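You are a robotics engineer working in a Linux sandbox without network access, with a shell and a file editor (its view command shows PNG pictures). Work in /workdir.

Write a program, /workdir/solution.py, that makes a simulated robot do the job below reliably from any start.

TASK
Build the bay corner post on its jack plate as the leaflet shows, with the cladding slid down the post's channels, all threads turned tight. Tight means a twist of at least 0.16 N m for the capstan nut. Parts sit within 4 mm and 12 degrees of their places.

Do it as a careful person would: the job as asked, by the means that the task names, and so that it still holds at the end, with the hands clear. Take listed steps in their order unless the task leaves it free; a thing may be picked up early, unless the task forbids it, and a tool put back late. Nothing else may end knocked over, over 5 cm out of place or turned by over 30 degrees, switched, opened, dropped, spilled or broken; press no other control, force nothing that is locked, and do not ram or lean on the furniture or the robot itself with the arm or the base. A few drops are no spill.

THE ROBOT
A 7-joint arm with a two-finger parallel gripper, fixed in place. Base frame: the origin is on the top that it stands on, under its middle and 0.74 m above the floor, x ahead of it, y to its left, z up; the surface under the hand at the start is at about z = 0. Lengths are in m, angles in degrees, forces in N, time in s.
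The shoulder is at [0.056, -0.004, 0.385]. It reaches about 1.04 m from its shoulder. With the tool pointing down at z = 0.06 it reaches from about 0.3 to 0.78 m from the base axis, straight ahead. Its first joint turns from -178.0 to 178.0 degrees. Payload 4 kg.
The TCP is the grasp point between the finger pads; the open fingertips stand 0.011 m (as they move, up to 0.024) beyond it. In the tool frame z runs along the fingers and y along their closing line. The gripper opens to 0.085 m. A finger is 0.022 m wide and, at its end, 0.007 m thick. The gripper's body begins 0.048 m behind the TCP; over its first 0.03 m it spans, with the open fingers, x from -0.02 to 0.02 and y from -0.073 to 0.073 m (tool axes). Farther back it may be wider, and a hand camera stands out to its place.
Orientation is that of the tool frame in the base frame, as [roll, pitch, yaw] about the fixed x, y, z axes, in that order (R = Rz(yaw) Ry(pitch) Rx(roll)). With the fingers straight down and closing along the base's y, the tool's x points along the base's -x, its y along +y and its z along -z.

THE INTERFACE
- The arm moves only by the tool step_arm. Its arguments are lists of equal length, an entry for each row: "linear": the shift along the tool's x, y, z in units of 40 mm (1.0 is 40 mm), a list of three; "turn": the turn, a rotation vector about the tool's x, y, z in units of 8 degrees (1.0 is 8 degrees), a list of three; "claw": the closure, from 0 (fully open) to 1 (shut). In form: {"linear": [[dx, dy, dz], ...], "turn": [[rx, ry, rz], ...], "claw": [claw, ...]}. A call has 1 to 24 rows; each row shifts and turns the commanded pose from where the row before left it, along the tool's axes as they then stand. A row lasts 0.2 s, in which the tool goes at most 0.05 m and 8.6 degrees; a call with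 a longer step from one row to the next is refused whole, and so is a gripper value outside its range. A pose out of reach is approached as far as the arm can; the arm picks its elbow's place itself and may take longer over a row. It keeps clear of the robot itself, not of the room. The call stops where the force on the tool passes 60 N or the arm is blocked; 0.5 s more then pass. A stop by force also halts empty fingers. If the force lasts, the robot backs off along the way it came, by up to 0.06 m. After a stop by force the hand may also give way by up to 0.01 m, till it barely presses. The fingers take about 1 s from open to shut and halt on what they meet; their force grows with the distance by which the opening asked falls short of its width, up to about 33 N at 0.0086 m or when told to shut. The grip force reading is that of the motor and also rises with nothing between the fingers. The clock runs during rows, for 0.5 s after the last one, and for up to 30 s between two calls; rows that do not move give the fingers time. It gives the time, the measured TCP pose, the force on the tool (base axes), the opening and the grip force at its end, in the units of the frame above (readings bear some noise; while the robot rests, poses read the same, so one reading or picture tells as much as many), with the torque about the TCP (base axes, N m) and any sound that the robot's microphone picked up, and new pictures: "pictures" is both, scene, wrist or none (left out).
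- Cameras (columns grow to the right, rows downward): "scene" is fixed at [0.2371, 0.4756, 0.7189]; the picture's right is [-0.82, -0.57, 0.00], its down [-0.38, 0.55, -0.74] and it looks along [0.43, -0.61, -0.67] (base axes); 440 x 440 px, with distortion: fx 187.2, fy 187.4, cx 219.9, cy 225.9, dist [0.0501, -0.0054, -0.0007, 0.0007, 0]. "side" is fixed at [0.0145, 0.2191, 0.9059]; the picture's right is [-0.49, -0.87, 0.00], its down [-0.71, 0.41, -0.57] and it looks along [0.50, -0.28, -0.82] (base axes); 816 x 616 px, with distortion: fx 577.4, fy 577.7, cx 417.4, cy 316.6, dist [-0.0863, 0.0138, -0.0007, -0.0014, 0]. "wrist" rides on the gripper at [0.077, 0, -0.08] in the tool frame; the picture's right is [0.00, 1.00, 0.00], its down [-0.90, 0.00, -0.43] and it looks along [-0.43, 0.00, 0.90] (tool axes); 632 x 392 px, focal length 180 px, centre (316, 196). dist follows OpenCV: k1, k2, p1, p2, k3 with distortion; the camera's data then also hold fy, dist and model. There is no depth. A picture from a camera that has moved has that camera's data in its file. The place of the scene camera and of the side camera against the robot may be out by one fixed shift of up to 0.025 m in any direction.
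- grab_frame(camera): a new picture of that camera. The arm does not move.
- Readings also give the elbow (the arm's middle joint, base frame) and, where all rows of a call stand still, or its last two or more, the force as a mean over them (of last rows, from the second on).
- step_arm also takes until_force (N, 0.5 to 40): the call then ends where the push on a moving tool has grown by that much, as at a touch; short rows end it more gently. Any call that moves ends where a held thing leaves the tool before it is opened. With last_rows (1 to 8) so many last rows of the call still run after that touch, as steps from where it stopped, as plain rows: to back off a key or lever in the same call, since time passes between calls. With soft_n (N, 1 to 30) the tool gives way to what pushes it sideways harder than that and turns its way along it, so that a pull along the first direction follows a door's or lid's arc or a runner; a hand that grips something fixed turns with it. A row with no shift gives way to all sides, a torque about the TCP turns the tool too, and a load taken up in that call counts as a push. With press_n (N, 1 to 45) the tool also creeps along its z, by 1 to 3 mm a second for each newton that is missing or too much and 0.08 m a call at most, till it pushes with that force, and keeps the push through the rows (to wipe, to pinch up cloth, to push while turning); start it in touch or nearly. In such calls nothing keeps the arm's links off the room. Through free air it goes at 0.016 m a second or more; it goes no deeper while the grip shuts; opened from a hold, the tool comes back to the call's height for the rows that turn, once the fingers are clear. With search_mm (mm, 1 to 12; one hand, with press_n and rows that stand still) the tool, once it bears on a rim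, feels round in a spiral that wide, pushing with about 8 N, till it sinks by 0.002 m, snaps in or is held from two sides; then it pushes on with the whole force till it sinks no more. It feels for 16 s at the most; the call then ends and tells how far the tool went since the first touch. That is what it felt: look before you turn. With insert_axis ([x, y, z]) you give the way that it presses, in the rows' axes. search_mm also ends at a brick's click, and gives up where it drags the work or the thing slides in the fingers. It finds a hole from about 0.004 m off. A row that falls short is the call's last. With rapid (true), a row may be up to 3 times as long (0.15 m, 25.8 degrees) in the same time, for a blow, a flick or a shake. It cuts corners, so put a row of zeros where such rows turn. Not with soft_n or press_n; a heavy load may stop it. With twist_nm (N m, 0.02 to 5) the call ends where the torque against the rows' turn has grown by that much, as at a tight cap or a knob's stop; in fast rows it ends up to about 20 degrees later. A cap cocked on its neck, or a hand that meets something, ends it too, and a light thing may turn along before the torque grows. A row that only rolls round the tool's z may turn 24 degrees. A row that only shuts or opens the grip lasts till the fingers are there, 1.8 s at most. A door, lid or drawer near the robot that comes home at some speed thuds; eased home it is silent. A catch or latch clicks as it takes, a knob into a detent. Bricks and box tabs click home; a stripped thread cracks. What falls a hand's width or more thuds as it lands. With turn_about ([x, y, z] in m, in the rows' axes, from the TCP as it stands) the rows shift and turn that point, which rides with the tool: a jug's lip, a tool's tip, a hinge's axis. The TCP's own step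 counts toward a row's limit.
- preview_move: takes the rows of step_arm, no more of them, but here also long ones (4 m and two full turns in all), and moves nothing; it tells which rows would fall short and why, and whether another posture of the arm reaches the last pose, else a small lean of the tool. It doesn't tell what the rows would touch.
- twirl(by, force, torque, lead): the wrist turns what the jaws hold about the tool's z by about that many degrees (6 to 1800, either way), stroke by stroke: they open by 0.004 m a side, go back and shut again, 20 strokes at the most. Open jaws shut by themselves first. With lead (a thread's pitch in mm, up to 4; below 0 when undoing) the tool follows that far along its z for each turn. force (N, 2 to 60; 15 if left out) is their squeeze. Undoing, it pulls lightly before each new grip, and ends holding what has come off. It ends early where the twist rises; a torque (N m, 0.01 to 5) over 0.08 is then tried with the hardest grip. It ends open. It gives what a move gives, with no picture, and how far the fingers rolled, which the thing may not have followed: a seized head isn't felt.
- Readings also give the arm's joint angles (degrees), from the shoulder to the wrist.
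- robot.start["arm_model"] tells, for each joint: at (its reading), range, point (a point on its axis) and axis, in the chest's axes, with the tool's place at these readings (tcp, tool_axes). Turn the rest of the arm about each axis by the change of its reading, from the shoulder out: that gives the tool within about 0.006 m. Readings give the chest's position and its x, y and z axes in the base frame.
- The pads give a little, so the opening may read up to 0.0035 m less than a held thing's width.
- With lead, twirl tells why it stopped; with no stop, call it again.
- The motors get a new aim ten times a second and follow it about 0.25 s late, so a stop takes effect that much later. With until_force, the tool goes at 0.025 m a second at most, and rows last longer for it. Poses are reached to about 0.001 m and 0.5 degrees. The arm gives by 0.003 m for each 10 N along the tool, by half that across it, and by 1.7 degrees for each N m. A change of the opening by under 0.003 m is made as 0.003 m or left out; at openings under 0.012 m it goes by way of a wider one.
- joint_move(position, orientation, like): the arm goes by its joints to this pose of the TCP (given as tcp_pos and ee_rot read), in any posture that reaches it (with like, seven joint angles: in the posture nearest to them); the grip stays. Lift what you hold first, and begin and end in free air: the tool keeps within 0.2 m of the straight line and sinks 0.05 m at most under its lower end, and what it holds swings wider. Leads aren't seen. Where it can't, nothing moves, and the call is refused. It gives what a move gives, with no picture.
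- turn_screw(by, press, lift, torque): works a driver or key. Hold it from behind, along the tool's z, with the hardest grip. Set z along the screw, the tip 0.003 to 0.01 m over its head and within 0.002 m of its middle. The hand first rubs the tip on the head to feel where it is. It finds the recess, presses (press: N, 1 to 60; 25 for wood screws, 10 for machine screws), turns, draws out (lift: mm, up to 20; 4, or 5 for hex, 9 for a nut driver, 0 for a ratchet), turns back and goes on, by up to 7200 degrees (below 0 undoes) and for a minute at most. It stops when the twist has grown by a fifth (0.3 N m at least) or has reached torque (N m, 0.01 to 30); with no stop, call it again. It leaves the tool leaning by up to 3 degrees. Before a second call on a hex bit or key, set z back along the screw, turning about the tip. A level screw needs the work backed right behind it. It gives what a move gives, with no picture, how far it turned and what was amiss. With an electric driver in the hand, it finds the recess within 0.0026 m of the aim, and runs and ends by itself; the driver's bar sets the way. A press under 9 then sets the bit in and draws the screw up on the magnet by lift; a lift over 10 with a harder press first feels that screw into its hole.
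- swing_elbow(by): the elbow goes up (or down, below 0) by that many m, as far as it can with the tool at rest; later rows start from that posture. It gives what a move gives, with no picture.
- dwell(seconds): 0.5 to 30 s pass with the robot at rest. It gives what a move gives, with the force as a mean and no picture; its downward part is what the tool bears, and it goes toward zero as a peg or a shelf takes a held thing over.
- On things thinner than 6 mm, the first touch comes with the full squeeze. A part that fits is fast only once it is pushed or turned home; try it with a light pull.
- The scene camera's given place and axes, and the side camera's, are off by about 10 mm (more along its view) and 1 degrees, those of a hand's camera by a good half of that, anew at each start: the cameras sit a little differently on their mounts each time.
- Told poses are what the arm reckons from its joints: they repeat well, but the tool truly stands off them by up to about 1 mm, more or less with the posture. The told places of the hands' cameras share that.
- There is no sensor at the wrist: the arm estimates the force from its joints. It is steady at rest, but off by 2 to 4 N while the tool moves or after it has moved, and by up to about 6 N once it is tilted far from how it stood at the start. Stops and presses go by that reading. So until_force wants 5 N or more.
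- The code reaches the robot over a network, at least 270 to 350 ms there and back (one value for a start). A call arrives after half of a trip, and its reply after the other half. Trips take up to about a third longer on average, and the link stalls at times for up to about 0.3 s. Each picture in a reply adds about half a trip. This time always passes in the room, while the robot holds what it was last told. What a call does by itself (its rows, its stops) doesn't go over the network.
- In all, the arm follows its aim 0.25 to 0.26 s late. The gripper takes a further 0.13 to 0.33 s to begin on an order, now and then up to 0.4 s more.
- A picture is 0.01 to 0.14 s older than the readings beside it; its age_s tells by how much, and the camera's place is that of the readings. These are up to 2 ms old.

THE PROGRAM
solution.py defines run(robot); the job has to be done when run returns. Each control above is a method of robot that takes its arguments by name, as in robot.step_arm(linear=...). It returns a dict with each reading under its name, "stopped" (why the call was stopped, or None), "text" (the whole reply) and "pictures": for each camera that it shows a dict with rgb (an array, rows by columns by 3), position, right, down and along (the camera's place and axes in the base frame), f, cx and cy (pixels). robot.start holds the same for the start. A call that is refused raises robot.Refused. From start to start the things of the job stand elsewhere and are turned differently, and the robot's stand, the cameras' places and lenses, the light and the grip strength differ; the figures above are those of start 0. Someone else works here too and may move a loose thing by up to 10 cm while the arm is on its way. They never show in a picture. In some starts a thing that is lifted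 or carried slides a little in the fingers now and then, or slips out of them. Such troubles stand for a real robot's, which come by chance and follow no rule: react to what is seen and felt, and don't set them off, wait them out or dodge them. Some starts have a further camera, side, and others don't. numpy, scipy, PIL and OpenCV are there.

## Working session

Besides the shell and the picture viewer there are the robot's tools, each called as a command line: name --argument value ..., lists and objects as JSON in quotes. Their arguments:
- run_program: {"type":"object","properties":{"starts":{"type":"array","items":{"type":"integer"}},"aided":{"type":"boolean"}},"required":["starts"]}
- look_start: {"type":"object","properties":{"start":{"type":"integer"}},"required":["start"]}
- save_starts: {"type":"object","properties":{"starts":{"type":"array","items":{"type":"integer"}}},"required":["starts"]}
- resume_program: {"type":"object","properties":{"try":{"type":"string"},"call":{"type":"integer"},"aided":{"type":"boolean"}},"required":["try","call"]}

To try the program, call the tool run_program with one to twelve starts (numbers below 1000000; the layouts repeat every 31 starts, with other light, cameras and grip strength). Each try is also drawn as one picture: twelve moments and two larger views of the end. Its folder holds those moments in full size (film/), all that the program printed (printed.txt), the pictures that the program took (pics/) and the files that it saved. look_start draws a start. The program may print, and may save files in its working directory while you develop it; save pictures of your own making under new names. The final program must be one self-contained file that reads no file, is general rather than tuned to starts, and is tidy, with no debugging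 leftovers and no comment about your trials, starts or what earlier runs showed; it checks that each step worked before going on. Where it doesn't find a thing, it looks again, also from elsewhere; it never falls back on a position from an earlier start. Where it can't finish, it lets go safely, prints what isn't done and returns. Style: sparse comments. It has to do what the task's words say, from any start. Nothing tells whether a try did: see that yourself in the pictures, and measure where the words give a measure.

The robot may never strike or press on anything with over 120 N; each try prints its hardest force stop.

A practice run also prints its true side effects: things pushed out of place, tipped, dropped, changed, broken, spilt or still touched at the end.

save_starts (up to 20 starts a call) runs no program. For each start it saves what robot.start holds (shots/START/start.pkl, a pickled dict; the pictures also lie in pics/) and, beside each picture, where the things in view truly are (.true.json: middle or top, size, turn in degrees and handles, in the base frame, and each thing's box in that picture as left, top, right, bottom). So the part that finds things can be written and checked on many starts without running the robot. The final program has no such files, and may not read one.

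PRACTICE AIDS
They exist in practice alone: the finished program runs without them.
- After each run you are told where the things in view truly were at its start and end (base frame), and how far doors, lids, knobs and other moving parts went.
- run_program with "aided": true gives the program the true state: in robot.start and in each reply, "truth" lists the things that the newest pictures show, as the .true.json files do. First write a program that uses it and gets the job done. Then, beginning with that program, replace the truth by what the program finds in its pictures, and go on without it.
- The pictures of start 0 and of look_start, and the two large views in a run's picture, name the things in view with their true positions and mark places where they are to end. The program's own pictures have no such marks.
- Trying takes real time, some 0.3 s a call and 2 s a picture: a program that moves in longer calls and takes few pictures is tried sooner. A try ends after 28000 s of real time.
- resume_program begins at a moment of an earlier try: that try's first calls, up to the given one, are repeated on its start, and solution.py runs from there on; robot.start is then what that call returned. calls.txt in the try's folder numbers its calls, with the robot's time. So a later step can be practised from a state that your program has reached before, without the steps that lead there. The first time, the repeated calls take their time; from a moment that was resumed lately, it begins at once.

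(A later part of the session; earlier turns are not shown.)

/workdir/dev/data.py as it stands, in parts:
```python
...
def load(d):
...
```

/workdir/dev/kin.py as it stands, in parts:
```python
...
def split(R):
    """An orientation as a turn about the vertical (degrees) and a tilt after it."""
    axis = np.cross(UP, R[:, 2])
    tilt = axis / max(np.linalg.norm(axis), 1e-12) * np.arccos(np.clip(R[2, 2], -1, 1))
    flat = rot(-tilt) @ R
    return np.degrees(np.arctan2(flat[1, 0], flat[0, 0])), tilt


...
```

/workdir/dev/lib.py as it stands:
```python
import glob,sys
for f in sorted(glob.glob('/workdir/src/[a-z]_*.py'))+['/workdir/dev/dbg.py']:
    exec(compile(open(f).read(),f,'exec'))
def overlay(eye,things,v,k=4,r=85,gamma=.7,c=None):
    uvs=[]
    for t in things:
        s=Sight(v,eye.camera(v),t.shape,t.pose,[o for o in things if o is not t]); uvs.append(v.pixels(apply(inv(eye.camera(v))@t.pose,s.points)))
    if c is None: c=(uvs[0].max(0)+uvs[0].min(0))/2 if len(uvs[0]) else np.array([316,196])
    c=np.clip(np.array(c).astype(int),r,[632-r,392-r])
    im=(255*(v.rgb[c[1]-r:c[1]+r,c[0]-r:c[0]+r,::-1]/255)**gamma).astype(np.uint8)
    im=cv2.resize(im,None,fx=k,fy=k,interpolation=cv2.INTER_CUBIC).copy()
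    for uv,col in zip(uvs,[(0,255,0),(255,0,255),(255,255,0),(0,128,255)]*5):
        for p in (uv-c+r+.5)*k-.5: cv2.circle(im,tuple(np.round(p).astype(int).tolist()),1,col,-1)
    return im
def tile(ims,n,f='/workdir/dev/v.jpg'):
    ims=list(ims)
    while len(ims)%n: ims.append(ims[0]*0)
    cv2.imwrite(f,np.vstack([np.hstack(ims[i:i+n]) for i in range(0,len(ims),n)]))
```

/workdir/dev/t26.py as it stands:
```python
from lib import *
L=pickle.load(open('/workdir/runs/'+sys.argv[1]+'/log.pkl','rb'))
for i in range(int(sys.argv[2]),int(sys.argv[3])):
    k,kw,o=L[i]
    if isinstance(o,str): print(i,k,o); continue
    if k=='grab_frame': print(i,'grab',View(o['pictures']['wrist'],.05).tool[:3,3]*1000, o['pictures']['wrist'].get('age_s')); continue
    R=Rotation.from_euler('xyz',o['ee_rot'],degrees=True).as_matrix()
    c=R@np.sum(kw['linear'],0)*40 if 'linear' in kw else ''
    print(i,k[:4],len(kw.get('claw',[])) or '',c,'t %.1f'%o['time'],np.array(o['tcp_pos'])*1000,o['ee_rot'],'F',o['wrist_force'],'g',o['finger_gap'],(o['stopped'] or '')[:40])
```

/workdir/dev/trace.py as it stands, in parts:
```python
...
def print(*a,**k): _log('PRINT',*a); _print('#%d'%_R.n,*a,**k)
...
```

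```bash
cd /workdir/runs; c(){ cut -c1-150 | sed 's/  */ /g'; }; awk -F'[# ]' '$2>=300 && $2<=434' 015_start0/dbg.txt | c | head -42; echo; awk -F'[# ]' '$2>=29' 015_start3/dbg.txt | c
```

```text
#300 grip adaptor [0.27 0.38 0.63 0.46] d [-0.79 -1.37 13.13] [-0.17 3.85 0.4 ]
#300 fit post q0.78 d [0.04 0.06 0.03] [0. 0.01 0.12]
#306 grip adaptor [0.58 0.58 0.58 0.59] d [-0.34 0.18 0.4 ] [-0.34 0.49 -0.41]
#306 fit post q0.85 d [-0.05 0.33 -0. ] [ 0. 0.01 -0.07]
#309 lower 8 t 788 z 227.8 F [0.4, 2.2, -2.6] gap 54.0 stop stopped in row 9: the force on the tool changed by as much as was asked; the commanded p
#310 grip adaptor [0.7 0.71 0.73 0.73] d [ 8.18 0.17 -7.61] [0.03 0.02 0.04]
#311 lower 12 t 793 z 165.9 F [1.9, -2.7, -2.5] gap 54.0 stop stopped in row 15: the force on the tool changed by as much as was asked; the commande
#312 grip adaptor [0.9 0.96 0.89 0.89] d [ 3.95 -0.31 10.08] [ 0.15 4.45 -0.12]
#313 lower 16 t 795 z 159.4 F [3.7, -6.5, 10.6] gap 54.0 stop None
#314 grip adaptor [0. 0.98 0.98 0.98] d [-17.72 0.36 4.16] [-0.27 -4.12 0.25]
#315 lower 20 t 798 z 158.1 F [2.9, -3.9, -1.2] gap 54.0 stop stopped in row 3: the force on the tool changed by as much as was asked; the commanded
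#316 grip adaptor [0.99 0.97 0.98 0.98] d [-0.14 -0.51 -0.33] [ 0.04 -0. 0.14]
#318 grip adaptor [0.41 0.6 0.61 0.5 ] d [10.7 0.59 -9.07] [-0.2 0.36 -0.87]
#318 fit post q0.86 d [-0.24 0.26 0.34] [-0. -0. -0.44]
#323 grip adaptor [0.6 0.9 0.66 0.55] d [ 2.87 -0.43 -7.72] [ 0.39 -19.4 0.6 ]
#323 fit post q0.88 d [-0.12 -0.06 0.22] [0. 0. 0.03]
#330 lower 8 t 820 z 148.4 F [-1.3, -1.2, 0.9] gap 54.0 stop stopped in row 24: the force on the tool changed by as much as was asked; the commanded
#331 grip adaptor [0.88 0.95 0.95 0.96] d [-7.54 0.73 -4.82] [ 0.06 13.2 0.05]
#332 lower 12 t 822 z 148.3 F [-1.2, -1.1, -0.8] gap 54.0 stop stopped in row 3: the force on the tool changed by as much as was asked; the commande
#333 grip adaptor [0.96 0.95 0.96 0.96] d [ 0.19 -0.09 -0.04] [ 0.25 0.21 -0.15]
#334 lower 16 t 824 z 147.9 F [-1.2, -1.4, -0.6] gap 54.0 stop stopped in row 4: the force on the tool changed by as much as was asked; the commande
#335 grip adaptor [0.93 0.97 0.92 0.92] d [-4.44 0.06 7.45] [-0.14 1.31 0.15]
#336 lower 20 t 827 z 148.0 F [0.0, 0.1, 2.7] gap 54.0 stop stopped in row 4: the force on the tool changed by as much as was asked; the commanded p
#337 grip adaptor [0.95 0.94 0.92 0.94] d [-0.17 1.12 -0.26] [-0.21 0.02 0.23]
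#338 insert adaptor False [ -1.37 2.77 169.05] tilt [14.94 -0.23] yaw -0.08
#342 grip adaptor [0.15 0.32 0.3 0.33] d [0. 0. 0.] [0. 0. 0.]
#343 stand RAISED Lost('the adaptor slipped out of the fingers')
#354 candidates adaptor [0.79 0.67 0.58 0.38] [ 166.42 -221.87 -20.41] tilt [-57.29 0.46] yaw -61.56
#362 candidates adaptor [0.88 0.65 0.62 0.41] [ 166.39 -222.2 -20.81] tilt [-57.29 0.4 ] yaw -5.90
#362 inspect adaptor 0.88 [ 166.39 -222.2 -20.81] tilt [-57.29 0.4 ] yaw -5.90
#362 refind adaptor [ 166.39 -222.2 -20.81] tilt [-57.29 0.4 ] yaw -5.90
#362 plan_seating adaptor none
#362 plan_shifting adaptor lean 49 w 54 play 16 goal [ 142.4 -227.75 0. ] tilt [0. 0.] yaw 164.99
#372 pick adaptor t 932 z 32.6 F [-0.7, -1.6, 2.2] gap 54.0 stop None
#377 grip adaptor [0.76 0.76 0.65 0.64] d [-0.07 -0.28 0.44] [ 0.13 0.08 -0.1 ]
#379 grip adaptor [0.84 0.84 0.66 0.61] d [-0.02 -0.04 0.02] [ 0.04 -0.02 0.03]
#381 lower 6 t 953 z 77.8 F [-1.1, 0.6, 1.0] gap 54.0 stop None
#383 stand adaptor
#383 plan_seating adaptor lean 0 w 54 play 16 goal 0
#388 confirm adaptor False m0.10
#388 pick RAISED Lost('the adaptor has moved')
#398 candidates adaptor [0.82 0.67 0.57 0.4 ] [ 213.6 -258.97 -20.33] tilt [-52.67 22.56] yaw -27.59

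#36 pick nut t 128 z 27.3 F [1.1, -1.0, 1.9] gap 44.0 stop None
#40 grip nut [0.55 0.55 0.54 0.55] d [ 0.77 -0.04 -0.77] [-0.28 -1.28 0.17]
#42 grip nut [0.58 0.57 0.56 0.58] d [-0.27 -0.13 0.42] [ 0.32 -0.09 -0.18]
#44 lower 6 t 143 z 27.5 F [0.4, -2.2, -0.2] gap 44.0 stop stopped in row 6: the force on the tool changed by as much as was asked; the commanded po
#46 stand nut
#46 plan_seating nut lean 0 w 44 play 16 goal 300
#54 pick nut t 161 z 25.5 F [1.3, -1.8, 1.3] gap 44.0 stop None
#57 insert RAISED Lost('the nut slipped out of the fingers')
PRINT the nut slipped out of the fingers; looking for it
#67 candidates nut [0.01 0.01 0. ] [ 99.81 155.61 -1.53] tilt [0. 0.] yaw 90.21
#77 candidates nut [0.04 0.01 0.01 0.01] [310.71 140.97 -1.5 ] tilt [0. 0.] yaw 0.00
#88 candidates nut [0.04 0.02 0.01 0.01] [308.09 143.79 -1.48] tilt [-0. -0.] yaw -0.00
#101 candidates nut [0.08 0.04 0. ] [-535.46 -423.66 -1.49] tilt [-0. -0.] yaw 0.00
#113 candidates nut [0.08 0.04 0. ] [-535.46 -423.66 -1.49] tilt [-0. -0.] yaw 0.00
#113 refind RAISED Trouble('not found: nut')
PRINT Stopped: not found: nut. Not fitted: nut, washer, foot, post, cover, adaptor, adaptor, head
```

```bash
cd /workdir/dev; cat > pics.py <<'E'
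import pickle,sys,cv2,numpy as np
L=pickle.load(open('/workdir/runs/'+sys.argv[1]+'/log.pkl','rb')); ims=[]
x0,x1,y0,y1=map(int,sys.argv[3].split(',')) if len(sys.argv)>3 else (186,446,110,370)
k=float(sys.argv[4]) if len(sys.argv)>4 else 1.6
for i in map(int,sys.argv[2].split(',')):
    while L[i][0]!='grab_frame': i+=1
    im=(255*(L[i][2]['pictures']['wrist']['rgb'][y0:y1,x0:x1,::-1]/255)**.75).astype(np.uint8)
    im=cv2.resize(im,None,fx=k,fy=k,interpolation=cv2.INTER_CUBIC).copy(); cv2.putText(im,str(i),(4,18),0,.6,(0,255,255),2); ims.append(im)
n=min(len(ims),max(1,int(1700//ims[0].shape[1])))
while len(ims)%n: ims.append(ims[0]*0)
cv2.imwrite('v.jpg',np.vstack([np.hstack(ims[i:i+n]) for i in range(0,len(ims),n)]))
E
python3 pics.py 015_start0 294,300,306,310,312,318,323,331,377,379,385,391; python3 t26.py 015_start0 294 300;  python3 t26.py 015_start0 379 384
```

```text
294 grab [533.   -92.57 148.58] 0.025
295 step 4 [  0.    -0.05 -19.6 ] t 770.5 [533.9 -93.2 148.2] [179.8, 23.4, 135.0] F [-1.3, -0.9, 0.1] g 0.054 stopped in row 4: the force on the tool 
296 grab [533.94 -92.95 148.22] 0.052
297 step 4 [  0.05  -0.   -19.49] t 772.9 [533.9 -93.4 148.1] [179.7, 23.5, 135.0] F [0.1, -3.6, -1.3] g 0.054 stopped in row 4: the force on the tool 
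298 grab [533.79 -93.34 148.06] 0.039
299 step 8 [  0.54  -0.54 108.68] t 776.2 [532.8 -92.6 256.8] [179.7, 23.1, 135.0] F [-0.4, 0.6, -4.1] g 0.054 
379 grab [ 416.04 -281.1    94.1 ] 0.051
380 step 1 [-0.04  0.   -6.98] t 951.4 [ 415.1 -279.8   86.3] [179.5, -59.9, -59.8] F [0.6, 1.8, -1.1] g 0.054 
381 step 5 [  0.01  -0.02 -10.  ] t 953.2 [ 415.4 -280.8   77.8] [179.7, -60.1, -60.0] F [-1.1, 0.6, 1.0] g 0.054 
382 step 1 [0. 0. 0.] t 954.6 [ 415.2 -280.7   76.5] [179.7, -60.1, -60.0] F [-1.2, 0.0, -1.6] g 0.0644 
383 step 5 [39.03 -8.12 87.19] t 956.5 [ 454.3 -289.1  163.6] [179.7, -60.1, -60.0] F [-2.1, 1.1, -2.9] g 0.0644 
```

View /workdir/dev/v.jpg

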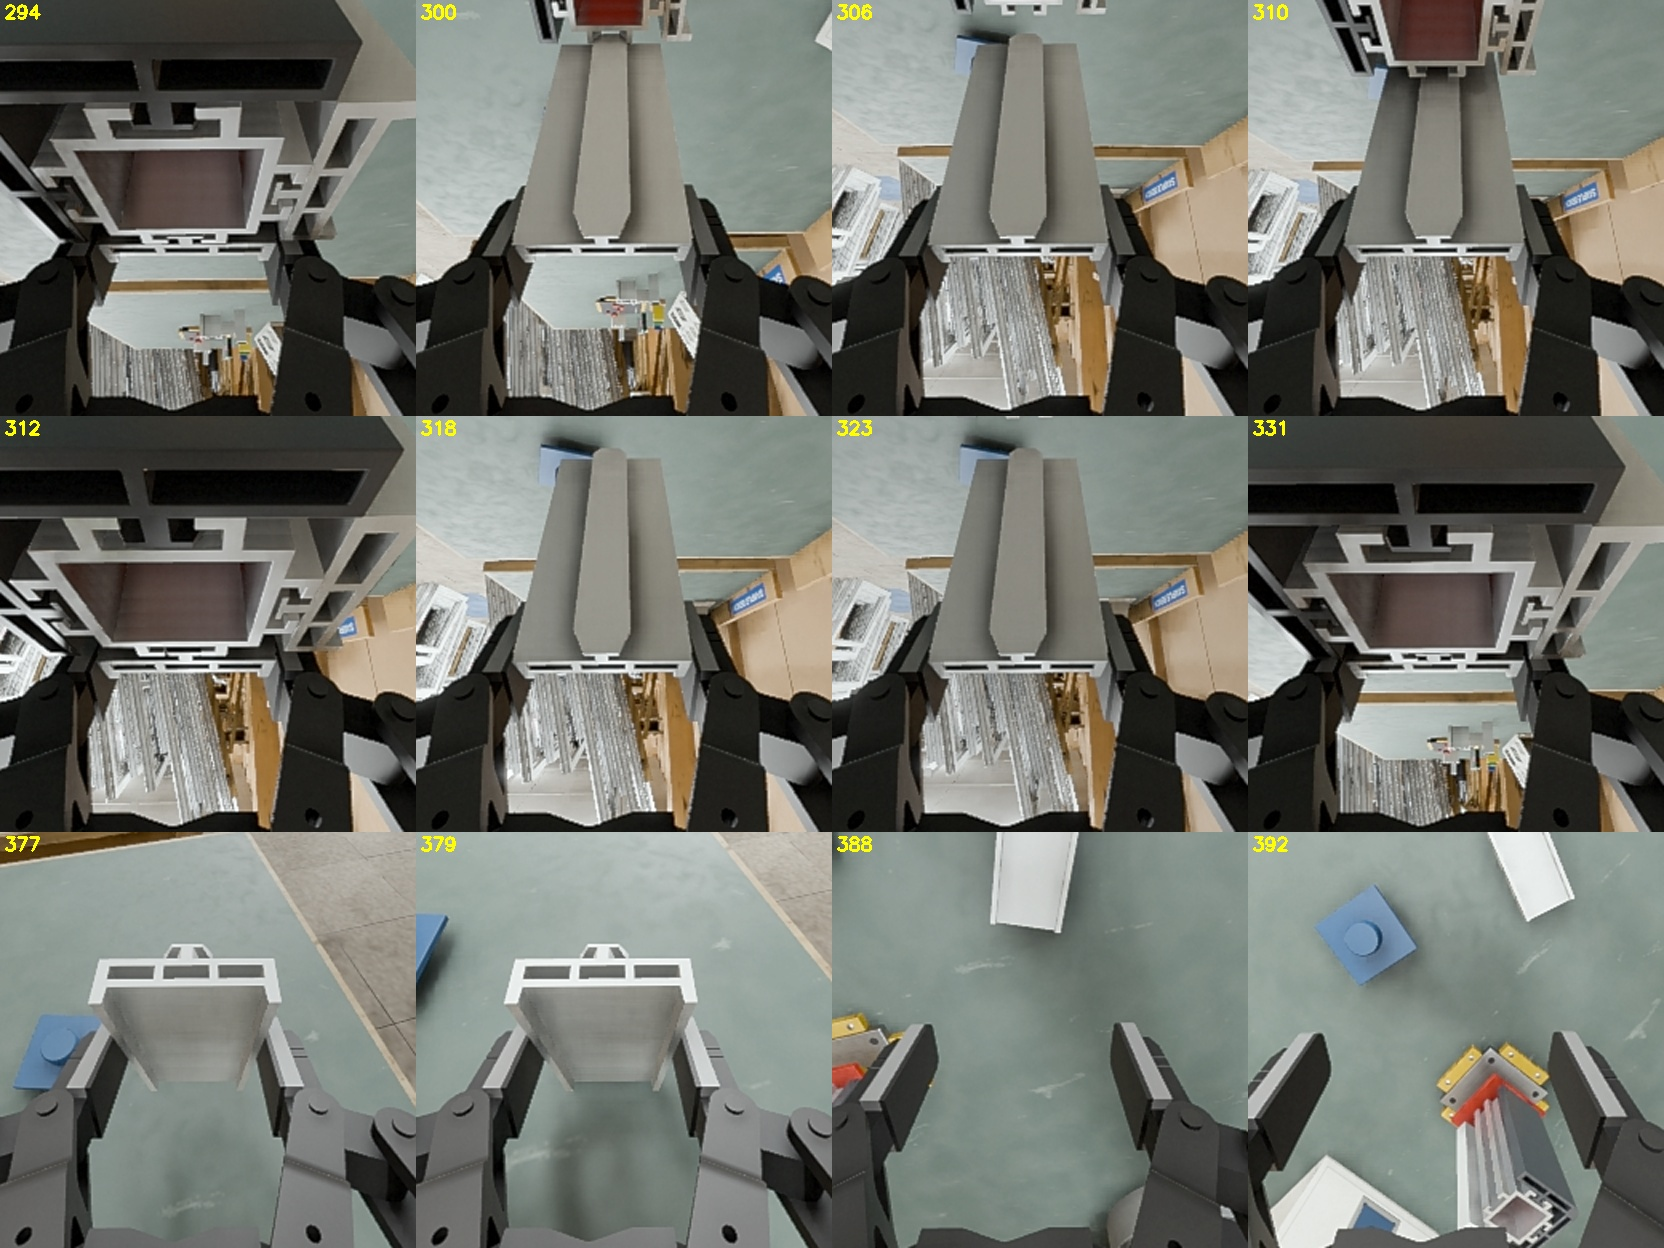

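```bash
cd /workdir/runs; cat > ../dev/gs.py <<'E'
import sys,re,glob,numpy as np
for d in sorted(glob.glob('/workdir/runs/%s_start*'%sys.argv[1])):
    prev=''; out=[]; nl=0
    for l in open(d+'/dbg.txt'):
        if ' grip ' in l and ' lower ' not in prev:
            a=[np.array(x.split(),float) for x in re.findall(r'\[([^]]*)\]',l)]
            if np.abs(a[1]).max()>1.6 or np.abs(a[2]).max()>2: out.append(re.sub(' +',' ',l.strip()).replace('grip ',''))
        if ' lower ' in l and ' lower 6' not in l and ' lower 8' not in l: nl+=1
        prev=l
    print(d[-8:],'extra pushes',nl); [print('   ',o) for o in out[:4]]
E
python3 ../dev/gs.py 015
```

```text
5_start0 extra pushes 32
    #44 nut [0.23 0.76 0.76 0.76] d [ 0. -0.45 5.95] [ 0.17 -0.3 0. ]
    #268 adaptor [0.27 0.77 0.77 0.43] d [ 2.52 -0.72 17.67] [ -0.52 -12.12 -0.31]
    #281 adaptor [0.28 0.88 0.48 0.46] d [ 6.26 -1.24 10.22] [ -0.05 -12.36 -0.39]
    #300 adaptor [0.27 0.38 0.63 0.46] d [-0.79 -1.37 13.13] [-0.17 3.85 0.4 ]
5_start1 extra pushes 20
    #90 washer [0.4 0.55 0.6 0.58] d [-7.88 0.15 9.63] [-0.4 -9.92 -0.01]
_start10 extra pushes 9
    #88 washer [0.25 0.66 0.7 0.7 ] d [-3.12 -0.17 6.92] [ 0.6 -3.14 0.02]
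    #183 adaptor [0.33 0.79 0.79 0.79] d [-2.2 -0.32 12.14] [-0.07 -2.67 0.07]
    #320 head [0.38 0.5 0.5 0.51] d [-0.19 0.01 3.11] [ 0.2 -0.08 -0.63]
_start11 extra pushes 8
    #160 post [0.74 0.74 0.73 0.76] d [-0.58 -0.54 2.76] [0.58 0.92 0.33]
    #248 head [0.74 0.74 0.75 0.74] d [-0.05 -0.23 1.61] [0.03 0.24 2. ]
5_start2 extra pushes 14
    #45 nut [0.6 0.62 0.61 0.61] d [-2.15 -0.2 1.33] [ 0.54 -1.57 0.31]
    #195 washer [0.33 0.48 0.42 0.41] d [-8. -0.4 9.46] [ 0.14 -9.94 0.01]
5_start3 extra pushes 1
5_start4 extra pushes 12
    #84 washer [0.35 0.49 0.49 0.41] d [-7.9 -0.11 8.91] [ 0.32 -7.68 -0.01]
5_start5 extra pushes 17
    #101 washer [0.33 0.45 0.42 0.38] d [-11.02 -0.62 13.63] [ 0.45 -13.65 0.04]
    #119 washer [0.3 0.46 0.37 0.46] d [-10.64 -0.23 10.35] [ -0.04 -22.79 0.04]
    #126 washer [0.55 0.59 0.6 0.62] d [-0.29 -0.51 0.68] [ 0.35 19.65 0.23]
5_start6 extra pushes 10
    #126 foot [0.59 0.74 0.74 0.65] d [-2.44 0.33 3.65] [ 0.1 5.31 -0.32]
    #278 head [0.35 0.66 0.67 0.61] d [0.78 0.47 2.25] [-0.2 -0.23 2.22]
5_start7 extra pushes 9
5_start8 extra pushes 8
5_start9 extra pushes 10
```

```bash
cd /workdir; wc -l src/*; cat src/a_geometry.py src/b_shapes.py src/c_arm.py
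```

```text
  138 src/a_geometry.py
  247 src/b_shapes.py
   97 src/c_arm.py
  203 src/d_eye.py
  120 src/e_finder.py
  131 src/f_mover.py
  161 src/g_survey.py
  171 src/h_planner.py
  196 src/i_job.py
 1464 total
"""Builds the bay corner post on its jack plate: nut, washer, foot, post, cover, adaptors, head.

Everything is located with the wrist camera, by fitting edge models of the parts to its pictures.
Poses are 4x4 matrices in metres; angles are in degrees.
"""
import itertools
from collections import namedtuple
from functools import lru_cache

import cv2
import numpy as np
from scipy.spatial import ConvexHull
from scipy.spatial.transform import Rotation

MM = 0.001
UP = np.array([0.0, 0.0, 1.0])
FLIP = np.diag([1.0, -1.0, -1.0])
MAST = np.array([-0.06, 0.16])


class Trouble(Exception):
    pass


class Lost(Trouble):
    """A part is not where it was thought to be."""

    def __init__(self, part, why):
        super().__init__(f"the {part.kind} {why}")
        self.part = part


# ---------------------------------------------------------------- geometry

def rot(degrees):
    return cv2.Rodrigues(np.radians(np.asarray(degrees, float)))[0]


def rotvec(R):
    return np.degrees(Rotation.from_matrix(R).as_rotvec())


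def rot_z(degrees):
    return rot([0, 0, degrees])


def frame(p=(0, 0, 0), R=np.eye(3)):
    T = np.eye(4)
    T[:3, :3], T[:3, 3] = R, p
    return T


def inv(T):
    return frame(-T[:3, :3].T @ T[:3, 3], T[:3, :3].T)


def apply(T, points):
    return np.asarray(points) @ T[:3, :3].T + T[:3, 3]


def shifted(T, by):
    return frame(by) @ T


def raised(T, by):
    return shifted(T, UP * by)


def spun(T, degrees):
    return T @ frame(R=rot_z(degrees))


def swung(T, point, degrees):
    """T turned about a point by a rotation vector."""
    return frame(point, rot(degrees)) @ frame(-np.asarray(point)) @ T


def nudge(x):
    """A small motion from three shifts in mm and three turns in degrees."""
    return frame(np.asarray(x[:3]) * MM, rot(x[3:6]))


def norm(v):
    return np.linalg.norm(v, axis=-1)


def wrap(degrees, period=360.0):
    return (degrees + period / 2) % period - period / 2


def polar(r, degrees, z=0.0):
    return np.array([r * np.cos(np.radians(degrees)), r * np.sin(np.radians(degrees)), z])


def bearing(v):
    return np.degrees(np.arctan2(v[1], v[0]))


def tilt(T):
    return np.degrees(np.arccos(np.clip(T[2, 2], -1, 1)))


def apart(A, B):
    return norm(A[:3, 3] - B[:3, 3]), norm(rotvec(A[:3, :3].T @ B[:3, :3]))


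def between(A, B, step, turn=8.0):
    """Poses on the straight way from A to B, without A."""
    shift, spin = B[:3, 3] - A[:3, 3], rotvec(A[:3, :3].T @ B[:3, :3])
    n = int(max(1, np.ceil(norm(shift) / step), np.ceil(norm(spin) / turn)))
    return [frame(A[:3, 3] + s * shift, A[:3, :3] @ rot(s * spin)) for s in np.arange(1, n + 1) / n]


def hand_pose(p, heading, lean=0.0):
    """Fingers down, the camera's side towards heading, the fingers leaning that way."""
    return frame(p, rot_z(heading) @ rot([0, -lean, 0]) @ FLIP)


def rect(x0, x1, y0, y1):
    return np.array([[x0, y0], [x1, y0], [x1, y1], [x0, y1]], float)


def square(half):
    return rect(-half, half, -half, half)


def disc(r, n=16):
    return np.array([polar(r, a)[:2] for a in np.arange(n) * 360 / n])


def at_z(poly, z):
    return np.c_[poly, np.full(len(poly), float(z))]


def turned(poly, degrees):
    return np.asarray(poly, float) @ rot_z(degrees)[:2, :2].T


# ---------------------------------------------------------------- shapes

class Shape:
    """Edges to look for, and convex solids that hide and block. Built in mm, kept in m."""

    def __init__(self, spacing=1.5):
        self.spacing = spacing
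        self.points, self.tangents = np.zeros((0, 3)), np.zeros((0, 3))
        self.solids, self.corners, self.skin, self.core = [], np.zeros((0, 3)), np.zeros((0, 3)), np.zeros((0, 3))

    def add(self, points, tangents):
        self.points = np.r_[self.points, points * MM]
        self.tangents = np.r_[self.tangents, np.broadcast_to(tangents, points.shape)]

    def line(self, a, b, sparse=1.0):
        a, b = np.array(a, float), np.array(b, float)
        length = norm(b - a) - 1.6
        if length > 0:
            n = max(1, round(length / self.spacing / sparse))
            way = (b - a) / norm(b - a)
            self.add(a + np.outer(0.8 + (np.arange(n) + 0.5) / n * length, way), way)

    def path(self, poly, z):
        corners = at_z(poly, z)
        for a, b in zip(corners, corners[1:]):
            self.line(a, b)

    def loop(self, poly, z):
        self.path(np.r_[poly, poly[:1]], z)

    def circle(self, r, z, centre=(0, 0)):
        rim = disc(1, max(12, int(2 * np.pi * r / self.spacing)))
        self.add(at_z(rim * r + centre, z), at_z(turned(rim, 90), 0))

    def uprights(self, poly, z0, z1):
        for x, y in poly:
            self.line([x, y, z0], [x, y, z1], sparse=2.5)

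    def solid(self, poly, z0, z1, top=None):
        self.hull(np.r_[at_z(poly, z0), at_z(poly if top is None else top, z1)])

    def hull(self, corners):
        corners = np.asarray(corners) * MM
        hull = ConvexHull(corners)
        self.solids.append(np.unique(hull.equations.round(7), axis=0))
        self.corners = np.r_[self.corners, corners]
        self.core = np.r_[self.core, 0.7 * corners + 0.3 * corners.mean(0)]
        self.middle = (self.corners.min(0) + self.corners.max(0)) / 2
        self.radius = norm(self.corners - self.middle).max()
        sides = {tuple(sorted(pair)) for face in hull.simplices for pair in itertools.combinations(face, 2)}
        skin = np.concatenate([np.linspace(corners[i], corners[j], 2 + int(norm(corners[i] - corners[j]) / 0.012))
                               for i, j in sides])
        self.skin = np.r_[self.skin, skin[np.unique(np.round(skin / 0.004), axis=0, return_index=True)[1]]]

    def distance(self, points):
        """A lower bound of each point's distance from the solids; negative inside."""
        return np.min([(points @ s[:, :3].T + s[:, 3]).max(1) for s in self.solids], axis=0)

    def hides(self, points, eye, grow=-0.0001):
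        hidden = np.zeros(len(points), bool)
        for s in self.solids:
            a = points @ s[:, :3].T + s[:, 3] - grow
            b = s[:, :3] @ eye + s[:, 3] - grow
            t = a / np.where(np.abs(a - b) < 1e-12, 1e-12, a - b)
            enter = np.where(a > 0, np.where(b > 0, 2, t), 0).max(1)
            leave = np.where((a <= 0) & (b > 0), t, 1).min(1)
            hidden |= enter < leave
        return hidden


def plate_shape():
    s = Shape(2.0)
    s.loop(square(49.8), 7.7)
    s.solid(square(50), 0, 7.7)
    for side in range(0, 360, 90):
        s.circle(4, 8, turned([39, 39], side))
        s.path(turned([[52, -35.5], [67.5, -35.5], [67.5, 35.5], [52, 35.5]], side), 7)
        s.solid(turned(rect(50.5, 67.5, -35.5, 35.5), side), 0, 7)
    s.solid(disc(7, 8), 8, 59)
    return s


def nut_shape():
    s = Shape()
    for r, z in ((22, 16.2), (22, 1.5), (9.7, 18), (7.8, 16.2)):
        s.circle(r, z)
    s.solid(disc(22, 24), 1.5, 16.2)
    return s


def washer_shape():
    s = Shape()
    for r, z in ((18, 7.3), (18, 0.7), (8.5, 7.7)):
        s.circle(r, z)
    s.solid(disc(18, 24), 0.7, 7.3)
    return s


def foot_shape():
    s = Shape()
    for half, z in ((40, 0), (40, 5), (16.5, 25), (13.5, 30)):
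        s.loop(square(half), z)
    s.solid(square(40), 0, 5)
    s.solid(square(16.5), 5, 25)
    s.solid(square(16.5), 25, 30, square(13.5))
    return s


def head_shape():
    s = Shape()
    s.loop(square(40), 18)
    s.loop(square(40), 23)
    s.circle(16.8, 39.7)
    s.solid(square(16.5), 0, 18)
    s.solid(square(40), 18, 23)
    s.solid(disc(16.8), 23, 39.7)
    return s


def post_shape():
    s = Shape()
    half = [[20, 9], [24.5, 9], [24.5, 5], [27, 5], [27, 12], [20, 12], [20, 20]]
    face = np.r_[np.multiply(half[::-1], [1, -1]), half]
    s.loop(square(17), 110)
    s.solid(square(20), 0, 110)
    for side in range(0, 360, 90):
        s.path(turned(face, side), 110)
        s.path(turned(face, side), 0)
        s.uprights(turned([[27, 12], [27, -12], [27, 5], [27, -5], [20, 20]], side), 0, 110)
        for sign in (1, -1):
            s.solid(turned(rect(20, 27, 9 * sign, 12 * sign), side), 0, 110)
            s.solid(turned(rect(24.5, 27, 5 * sign, 9 * sign), side), 0, 110)
    return s


def add_rib(s, side):
    """The T-rib of a cladding part, tapered at both ends; the frame is the post's."""
    tip = turned([[27.5, 2], [23, 2], [23, 5], [21.5, 5], [21.5, -5], [23, -5], [23, -2], [27.5, -2]], side)
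    s.path(tip, 110)
    s.path(tip, 0)
    s.uprights(turned([[20.6, 8.4], [20.6, -8.4]], side), 6, 104)
    end, full = turned(rect(21.5, 23, -5, 5), side), turned(rect(20.6, 23.9, -8.4, 8.4), side)
    s.hull(np.r_[at_z(end, 0), at_z(full, 6), at_z(full, 104), at_z(end, 110)])
    s.solid(turned(rect(23, 27.5, -2, 2), side), 0, 110)


def adaptor_shape():
    s = Shape()
    half = [[27.5, 2], [27.5, 27], [43, 27], [43, 23.5], [37.5, 23.5]]
    for z in (0, 110):
        s.path(np.r_[half, np.multiply(half[::-1], [1, -1])], z)
        for y0, y1 in ((-23.3, -9.7), (-6.9, 6.9), (9.7, 23.3)):
            s.loop(rect(30.2, 34.8, y0, y1), z)
    s.uprights(rect(27.5, 43, -27, 27), 0, 110)
    s.solid(rect(27.5, 37.5, -27, 27), 0, 110)
    s.solid(rect(37.5, 43, 23.5, 27), 0, 110)
    s.solid(rect(37.5, 43, -27, -23.5), 0, 110)
    add_rib(s, 0)
    return s


def cover_shape():
    s = Shape()
    for side, mirror in ((0, np.eye(2)), (90, np.eye(2)[::-1])):
        for z in (0, 110):
            s.path([[27.5, 27.5], [27.5, 2]] @ mirror, z)
            s.path([[27.5, -2], [27.5, -27], [37.5, -27], [37.5, 27.5]] @ mirror, z)
            s.loop(rect(30, 35, -24.2, 0) @ mirror, z)
            s.loop(rect(30, 35, 2.5, 26.5) @ mirror, z)
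        s.uprights([[27.5, -27], [37.5, -27]] @ mirror, 0, 110)
        s.solid(rect(27.5, 37.5, -27, 27.5) @ mirror, 0, 110)
        add_rib(s, side)
    s.solid(np.r_[[[0, 0]], disc(10)[:5]] + 27.5, 0, 110)
    return s


def leaflet_shape():
    s = Shape(6.0)
    face = [[-210, 0, 4], [210, 0, 4], [210, 150, 264], [-210, 150, 264]]
    for a, b in zip(face, face[1:] + face[:1]):
        s.line(a, b)
    s.hull(face + [[x, y, 0] for x in (-210, 210) for y in (0, 193)])
    return s


def finger_reach(gap):
    """How far the fingertips stand beyond the TCP at this opening."""
    return 0.011 + np.sqrt(0.0571**2 - (gap / 2 - 0.005) ** 2) - np.sqrt(0.0571**2 - 0.0375**2)


@lru_cache(None)
def hand_shape(gap_mm, with_camera=True):
    s = Shape()
    y, tip = gap_mm / 2, finger_reach(gap_mm * MM) / MM
    for sign in (1, -1):
        s.solid(rect(-11, 11, sign * y, sign * (y + 9)), tip - 38, tip, rect(-11, 11, sign * y, sign * (y + 7)))
        s.solid(rect(-20, 20, sign * 5, sign * max(y + 33, 62)), -100, tip - 36,
                rect(-20, 20, sign * (y + 1), sign * (y + 33)))
    s.solid(rect(-20, 20, -45, 45), -90, -48)
    s.solid(disc(44, 10), -200, -82)
    s.solid(rect(-60, -35, -20, 20), -132, -82)
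    if with_camera:
        s.solid(rect(40, 102, -18, 18), -128, -80)
        s.solid(rect(30, 80, -48, 48), -185, -132)
    return s


def stand_shape():
    s = Shape()
    s.solid(rect(-100, 123, -131, 218), 0, 105)
    s.solid(disc(85, 12) + [56, -4], 105, 470)
    s.solid(disc(60, 8) + MAST / MM, 105, 900)
    return s


SHAPES = {"stand": stand_shape(), "leaflet": leaflet_shape(), "plate": plate_shape(), "nut": nut_shape(),
          "washer": washer_shape(), "foot": foot_shape(), "post": post_shape(), "cover": cover_shape(),
          "adaptor": adaptor_shape(), "head": head_shape()}
PERIOD = {"plate": 90, "nut": 0, "washer": 0, "foot": 90, "post": 90, "cover": 360, "adaptor": 360, "head": 90,
          "leaflet": 360}


class Thing:
    def __init__(self, kind, pose=None):
        self.kind, self.pose = kind, pose
        self.shape = SHAPES[kind]

    @property
    def middle(self):
        return apply(self.pose, self.shape.middle)

    @property
    def corners(self):
        return apply(self.pose, self.shape.corners)

    def distance(self, shape, pose):
        T = inv(self.pose) @ pose
        rough = norm(apply(T, shape.middle) - self.shape.middle) - shape.radius - self.shape.radius
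        if rough > 0.05:
            return rough
        return min(self.shape.distance(apply(T, shape.skin)).min(),
                   shape.distance(apply(inv(T), self.shape.skin)).min())

    def hides(self, points, eye):
        return self.shape.hides(apply(inv(self.pose), points), apply(inv(self.pose), eye))


# ---------------------------------------------------------------- arm

class Kinematics:
    UPPER, FORE, HAND = 0.4208, 0.3143, 0.3095

    def __init__(self, start):
        model = start["arm_model"]
        chest = frame(start["chest position"], np.array(start["chest axes"]).T)
        self.at, self.range = np.array(model["at"], float), np.array(model["range"], float)
        self.points = apply(chest, model["point"])
        self.axes = np.array(model["axis"]) @ chest[:3, :3].T
        self.axes /= norm(self.axes)[:, None]
        self.tool = chest @ frame(model["tcp"], rot(rotvec(np.array(model["tool_axes"]).T)))
        self.shoulder = np.r_[self.points[0, :2], self.points[1, 2]]

    def forward(self, q):
        """The tool's pose, and a point on each joint's axis."""
        T, points = np.eye(4), []
        for p, axis, turn in zip(self.points, self.axes, q - self.at):
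            points.append(apply(T, p))
            R = rot(axis * turn)
            T = T @ frame(p - R @ p, R)
        return T @ self.tool, np.array(points)

    def solve(self, T, spare=5.0):
        """Joint angles for a tool pose, with the elbow as high as the joints' ranges allow; or None."""
        d = T[:3, 3] - self.HAND * T[:3, 2] - self.shoulder
        a, b, c = self.UPPER, self.FORE, norm(d)
        if not 0.2 < c < a + b - 0.008:
            return None
        lift = np.degrees(np.arccos(d[2] / c) - np.arccos((a * a + c * c - b * b) / (2 * a * c)))
        bend = 180 - np.degrees(np.arccos((a * a + b * b - c * c) / (2 * a * b)))
        for swivel in (0, 8, -8, 16, -16, 24, -24):
            upper = rot(d / c * swivel) @ rot_z(bearing(d)) @ rot([0, lift, 0])
            wrist = (upper @ rot([0, bend, 0])).T @ T[:3, :3] @ rot_z(180)
            q = np.r_[self.angles(upper, bearing(d)), bend, self.angles(wrist, 0)] * [1, 1, -1, 1, -1, 1, -1]
            limb = np.linspace(upper[:, 2] * a, d, 8) + self.shoulder
            if (np.all((q > self.range[:, 0] + spare) & (q < self.range[:, 1] - spare))
                    and norm(limb[:, :2] - MAST).min() > 0.135):
                return q
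        return None

    @staticmethod
    def angles(R, near):
        """R as turns about z, y and z, the first within a quarter turn of near."""
        first = near + (wrap(bearing(R[:, 2]) - near, 180) if norm(R[:2, 2]) > 0.02 else 0)
        rest = rot_z(-first) @ R
        return first, np.degrees(np.arctan2(rest[0, 2], rest[2, 2])), np.degrees(np.arctan2(rest[1, 0], rest[1, 1]))


class Arm:
    def __init__(self, robot):
        self.robot, self.kin = robot, Kinematics(robot.start)
        self.claw = 0.0
        self.read(robot.start)

    def read(self, reply, aim=None):
        self.reply, self.stopped = reply, reply["stopped"]
        self.pose = frame(reply["tcp_pos"], Rotation.from_euler("xyz", reply["ee_rot"], degrees=True).as_matrix())
        self.joints, self.gap = np.array(reply["joint angles"], float), reply["finger_gap"]
        self.force = np.array(reply["wrist_force"])
        on_aim = aim is not None and not self.stopped and np.all(np.less(apart(aim, self.pose), (0.003, 1.5)))
        self.aim = aim if on_aim else self.pose

    def follow(self, poses, **options):
        """Runs through the poses; False if the arm was stopped."""
        for i in range(0, len(poses), 24):
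            chain = [self.aim] + poses[i:i + 24]
            steps = [inv(a) @ b for a, b in zip(chain, chain[1:])]
            self.read(self.robot.step_arm(linear=[(s[:3, 3] / 0.04).tolist() for s in steps],
                                          turn=[(rotvec(s[:3, :3]) / 8).tolist() for s in steps],
                                          claw=[self.claw] * len(steps), **options), chain[-1])
            if self.stopped:
                return False
        return True

    def line(self, T, step=0.03, **options):
        return self.follow(between(self.aim, T, step), **options)

    def settle(self, T, point=(0, 0, 0)):
        """Trims the aim until this point of the tool truly stands where T puts it."""
        for _ in range(5):
            miss, spin = apply(T, point) - apply(self.pose, point), rotvec(T[:3, :3] @ self.pose[:3, :3].T)
            if norm(miss[:2]) < 0.0005 and norm(spin) < 0.6:
                return
            self.line(shifted(swung(self.aim, apply(self.aim, point), spin * (norm(spin) > 0.4)), miss * [0.7, 0.7, 0]))

    def swing(self, T, q):
        angles = Rotation.from_matrix(T[:3, :3]).as_euler("xyz", degrees=True)
        self.read(self.robot.joint_move(position=T[:3, 3].tolist(), orientation=angles.tolist(), like=q.tolist()), T)
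        return not self.stopped

    def open_to(self, gap):
        self.claw = float(np.clip(1 - gap / 0.085, 0, 1))
        self.follow([self.aim])
```

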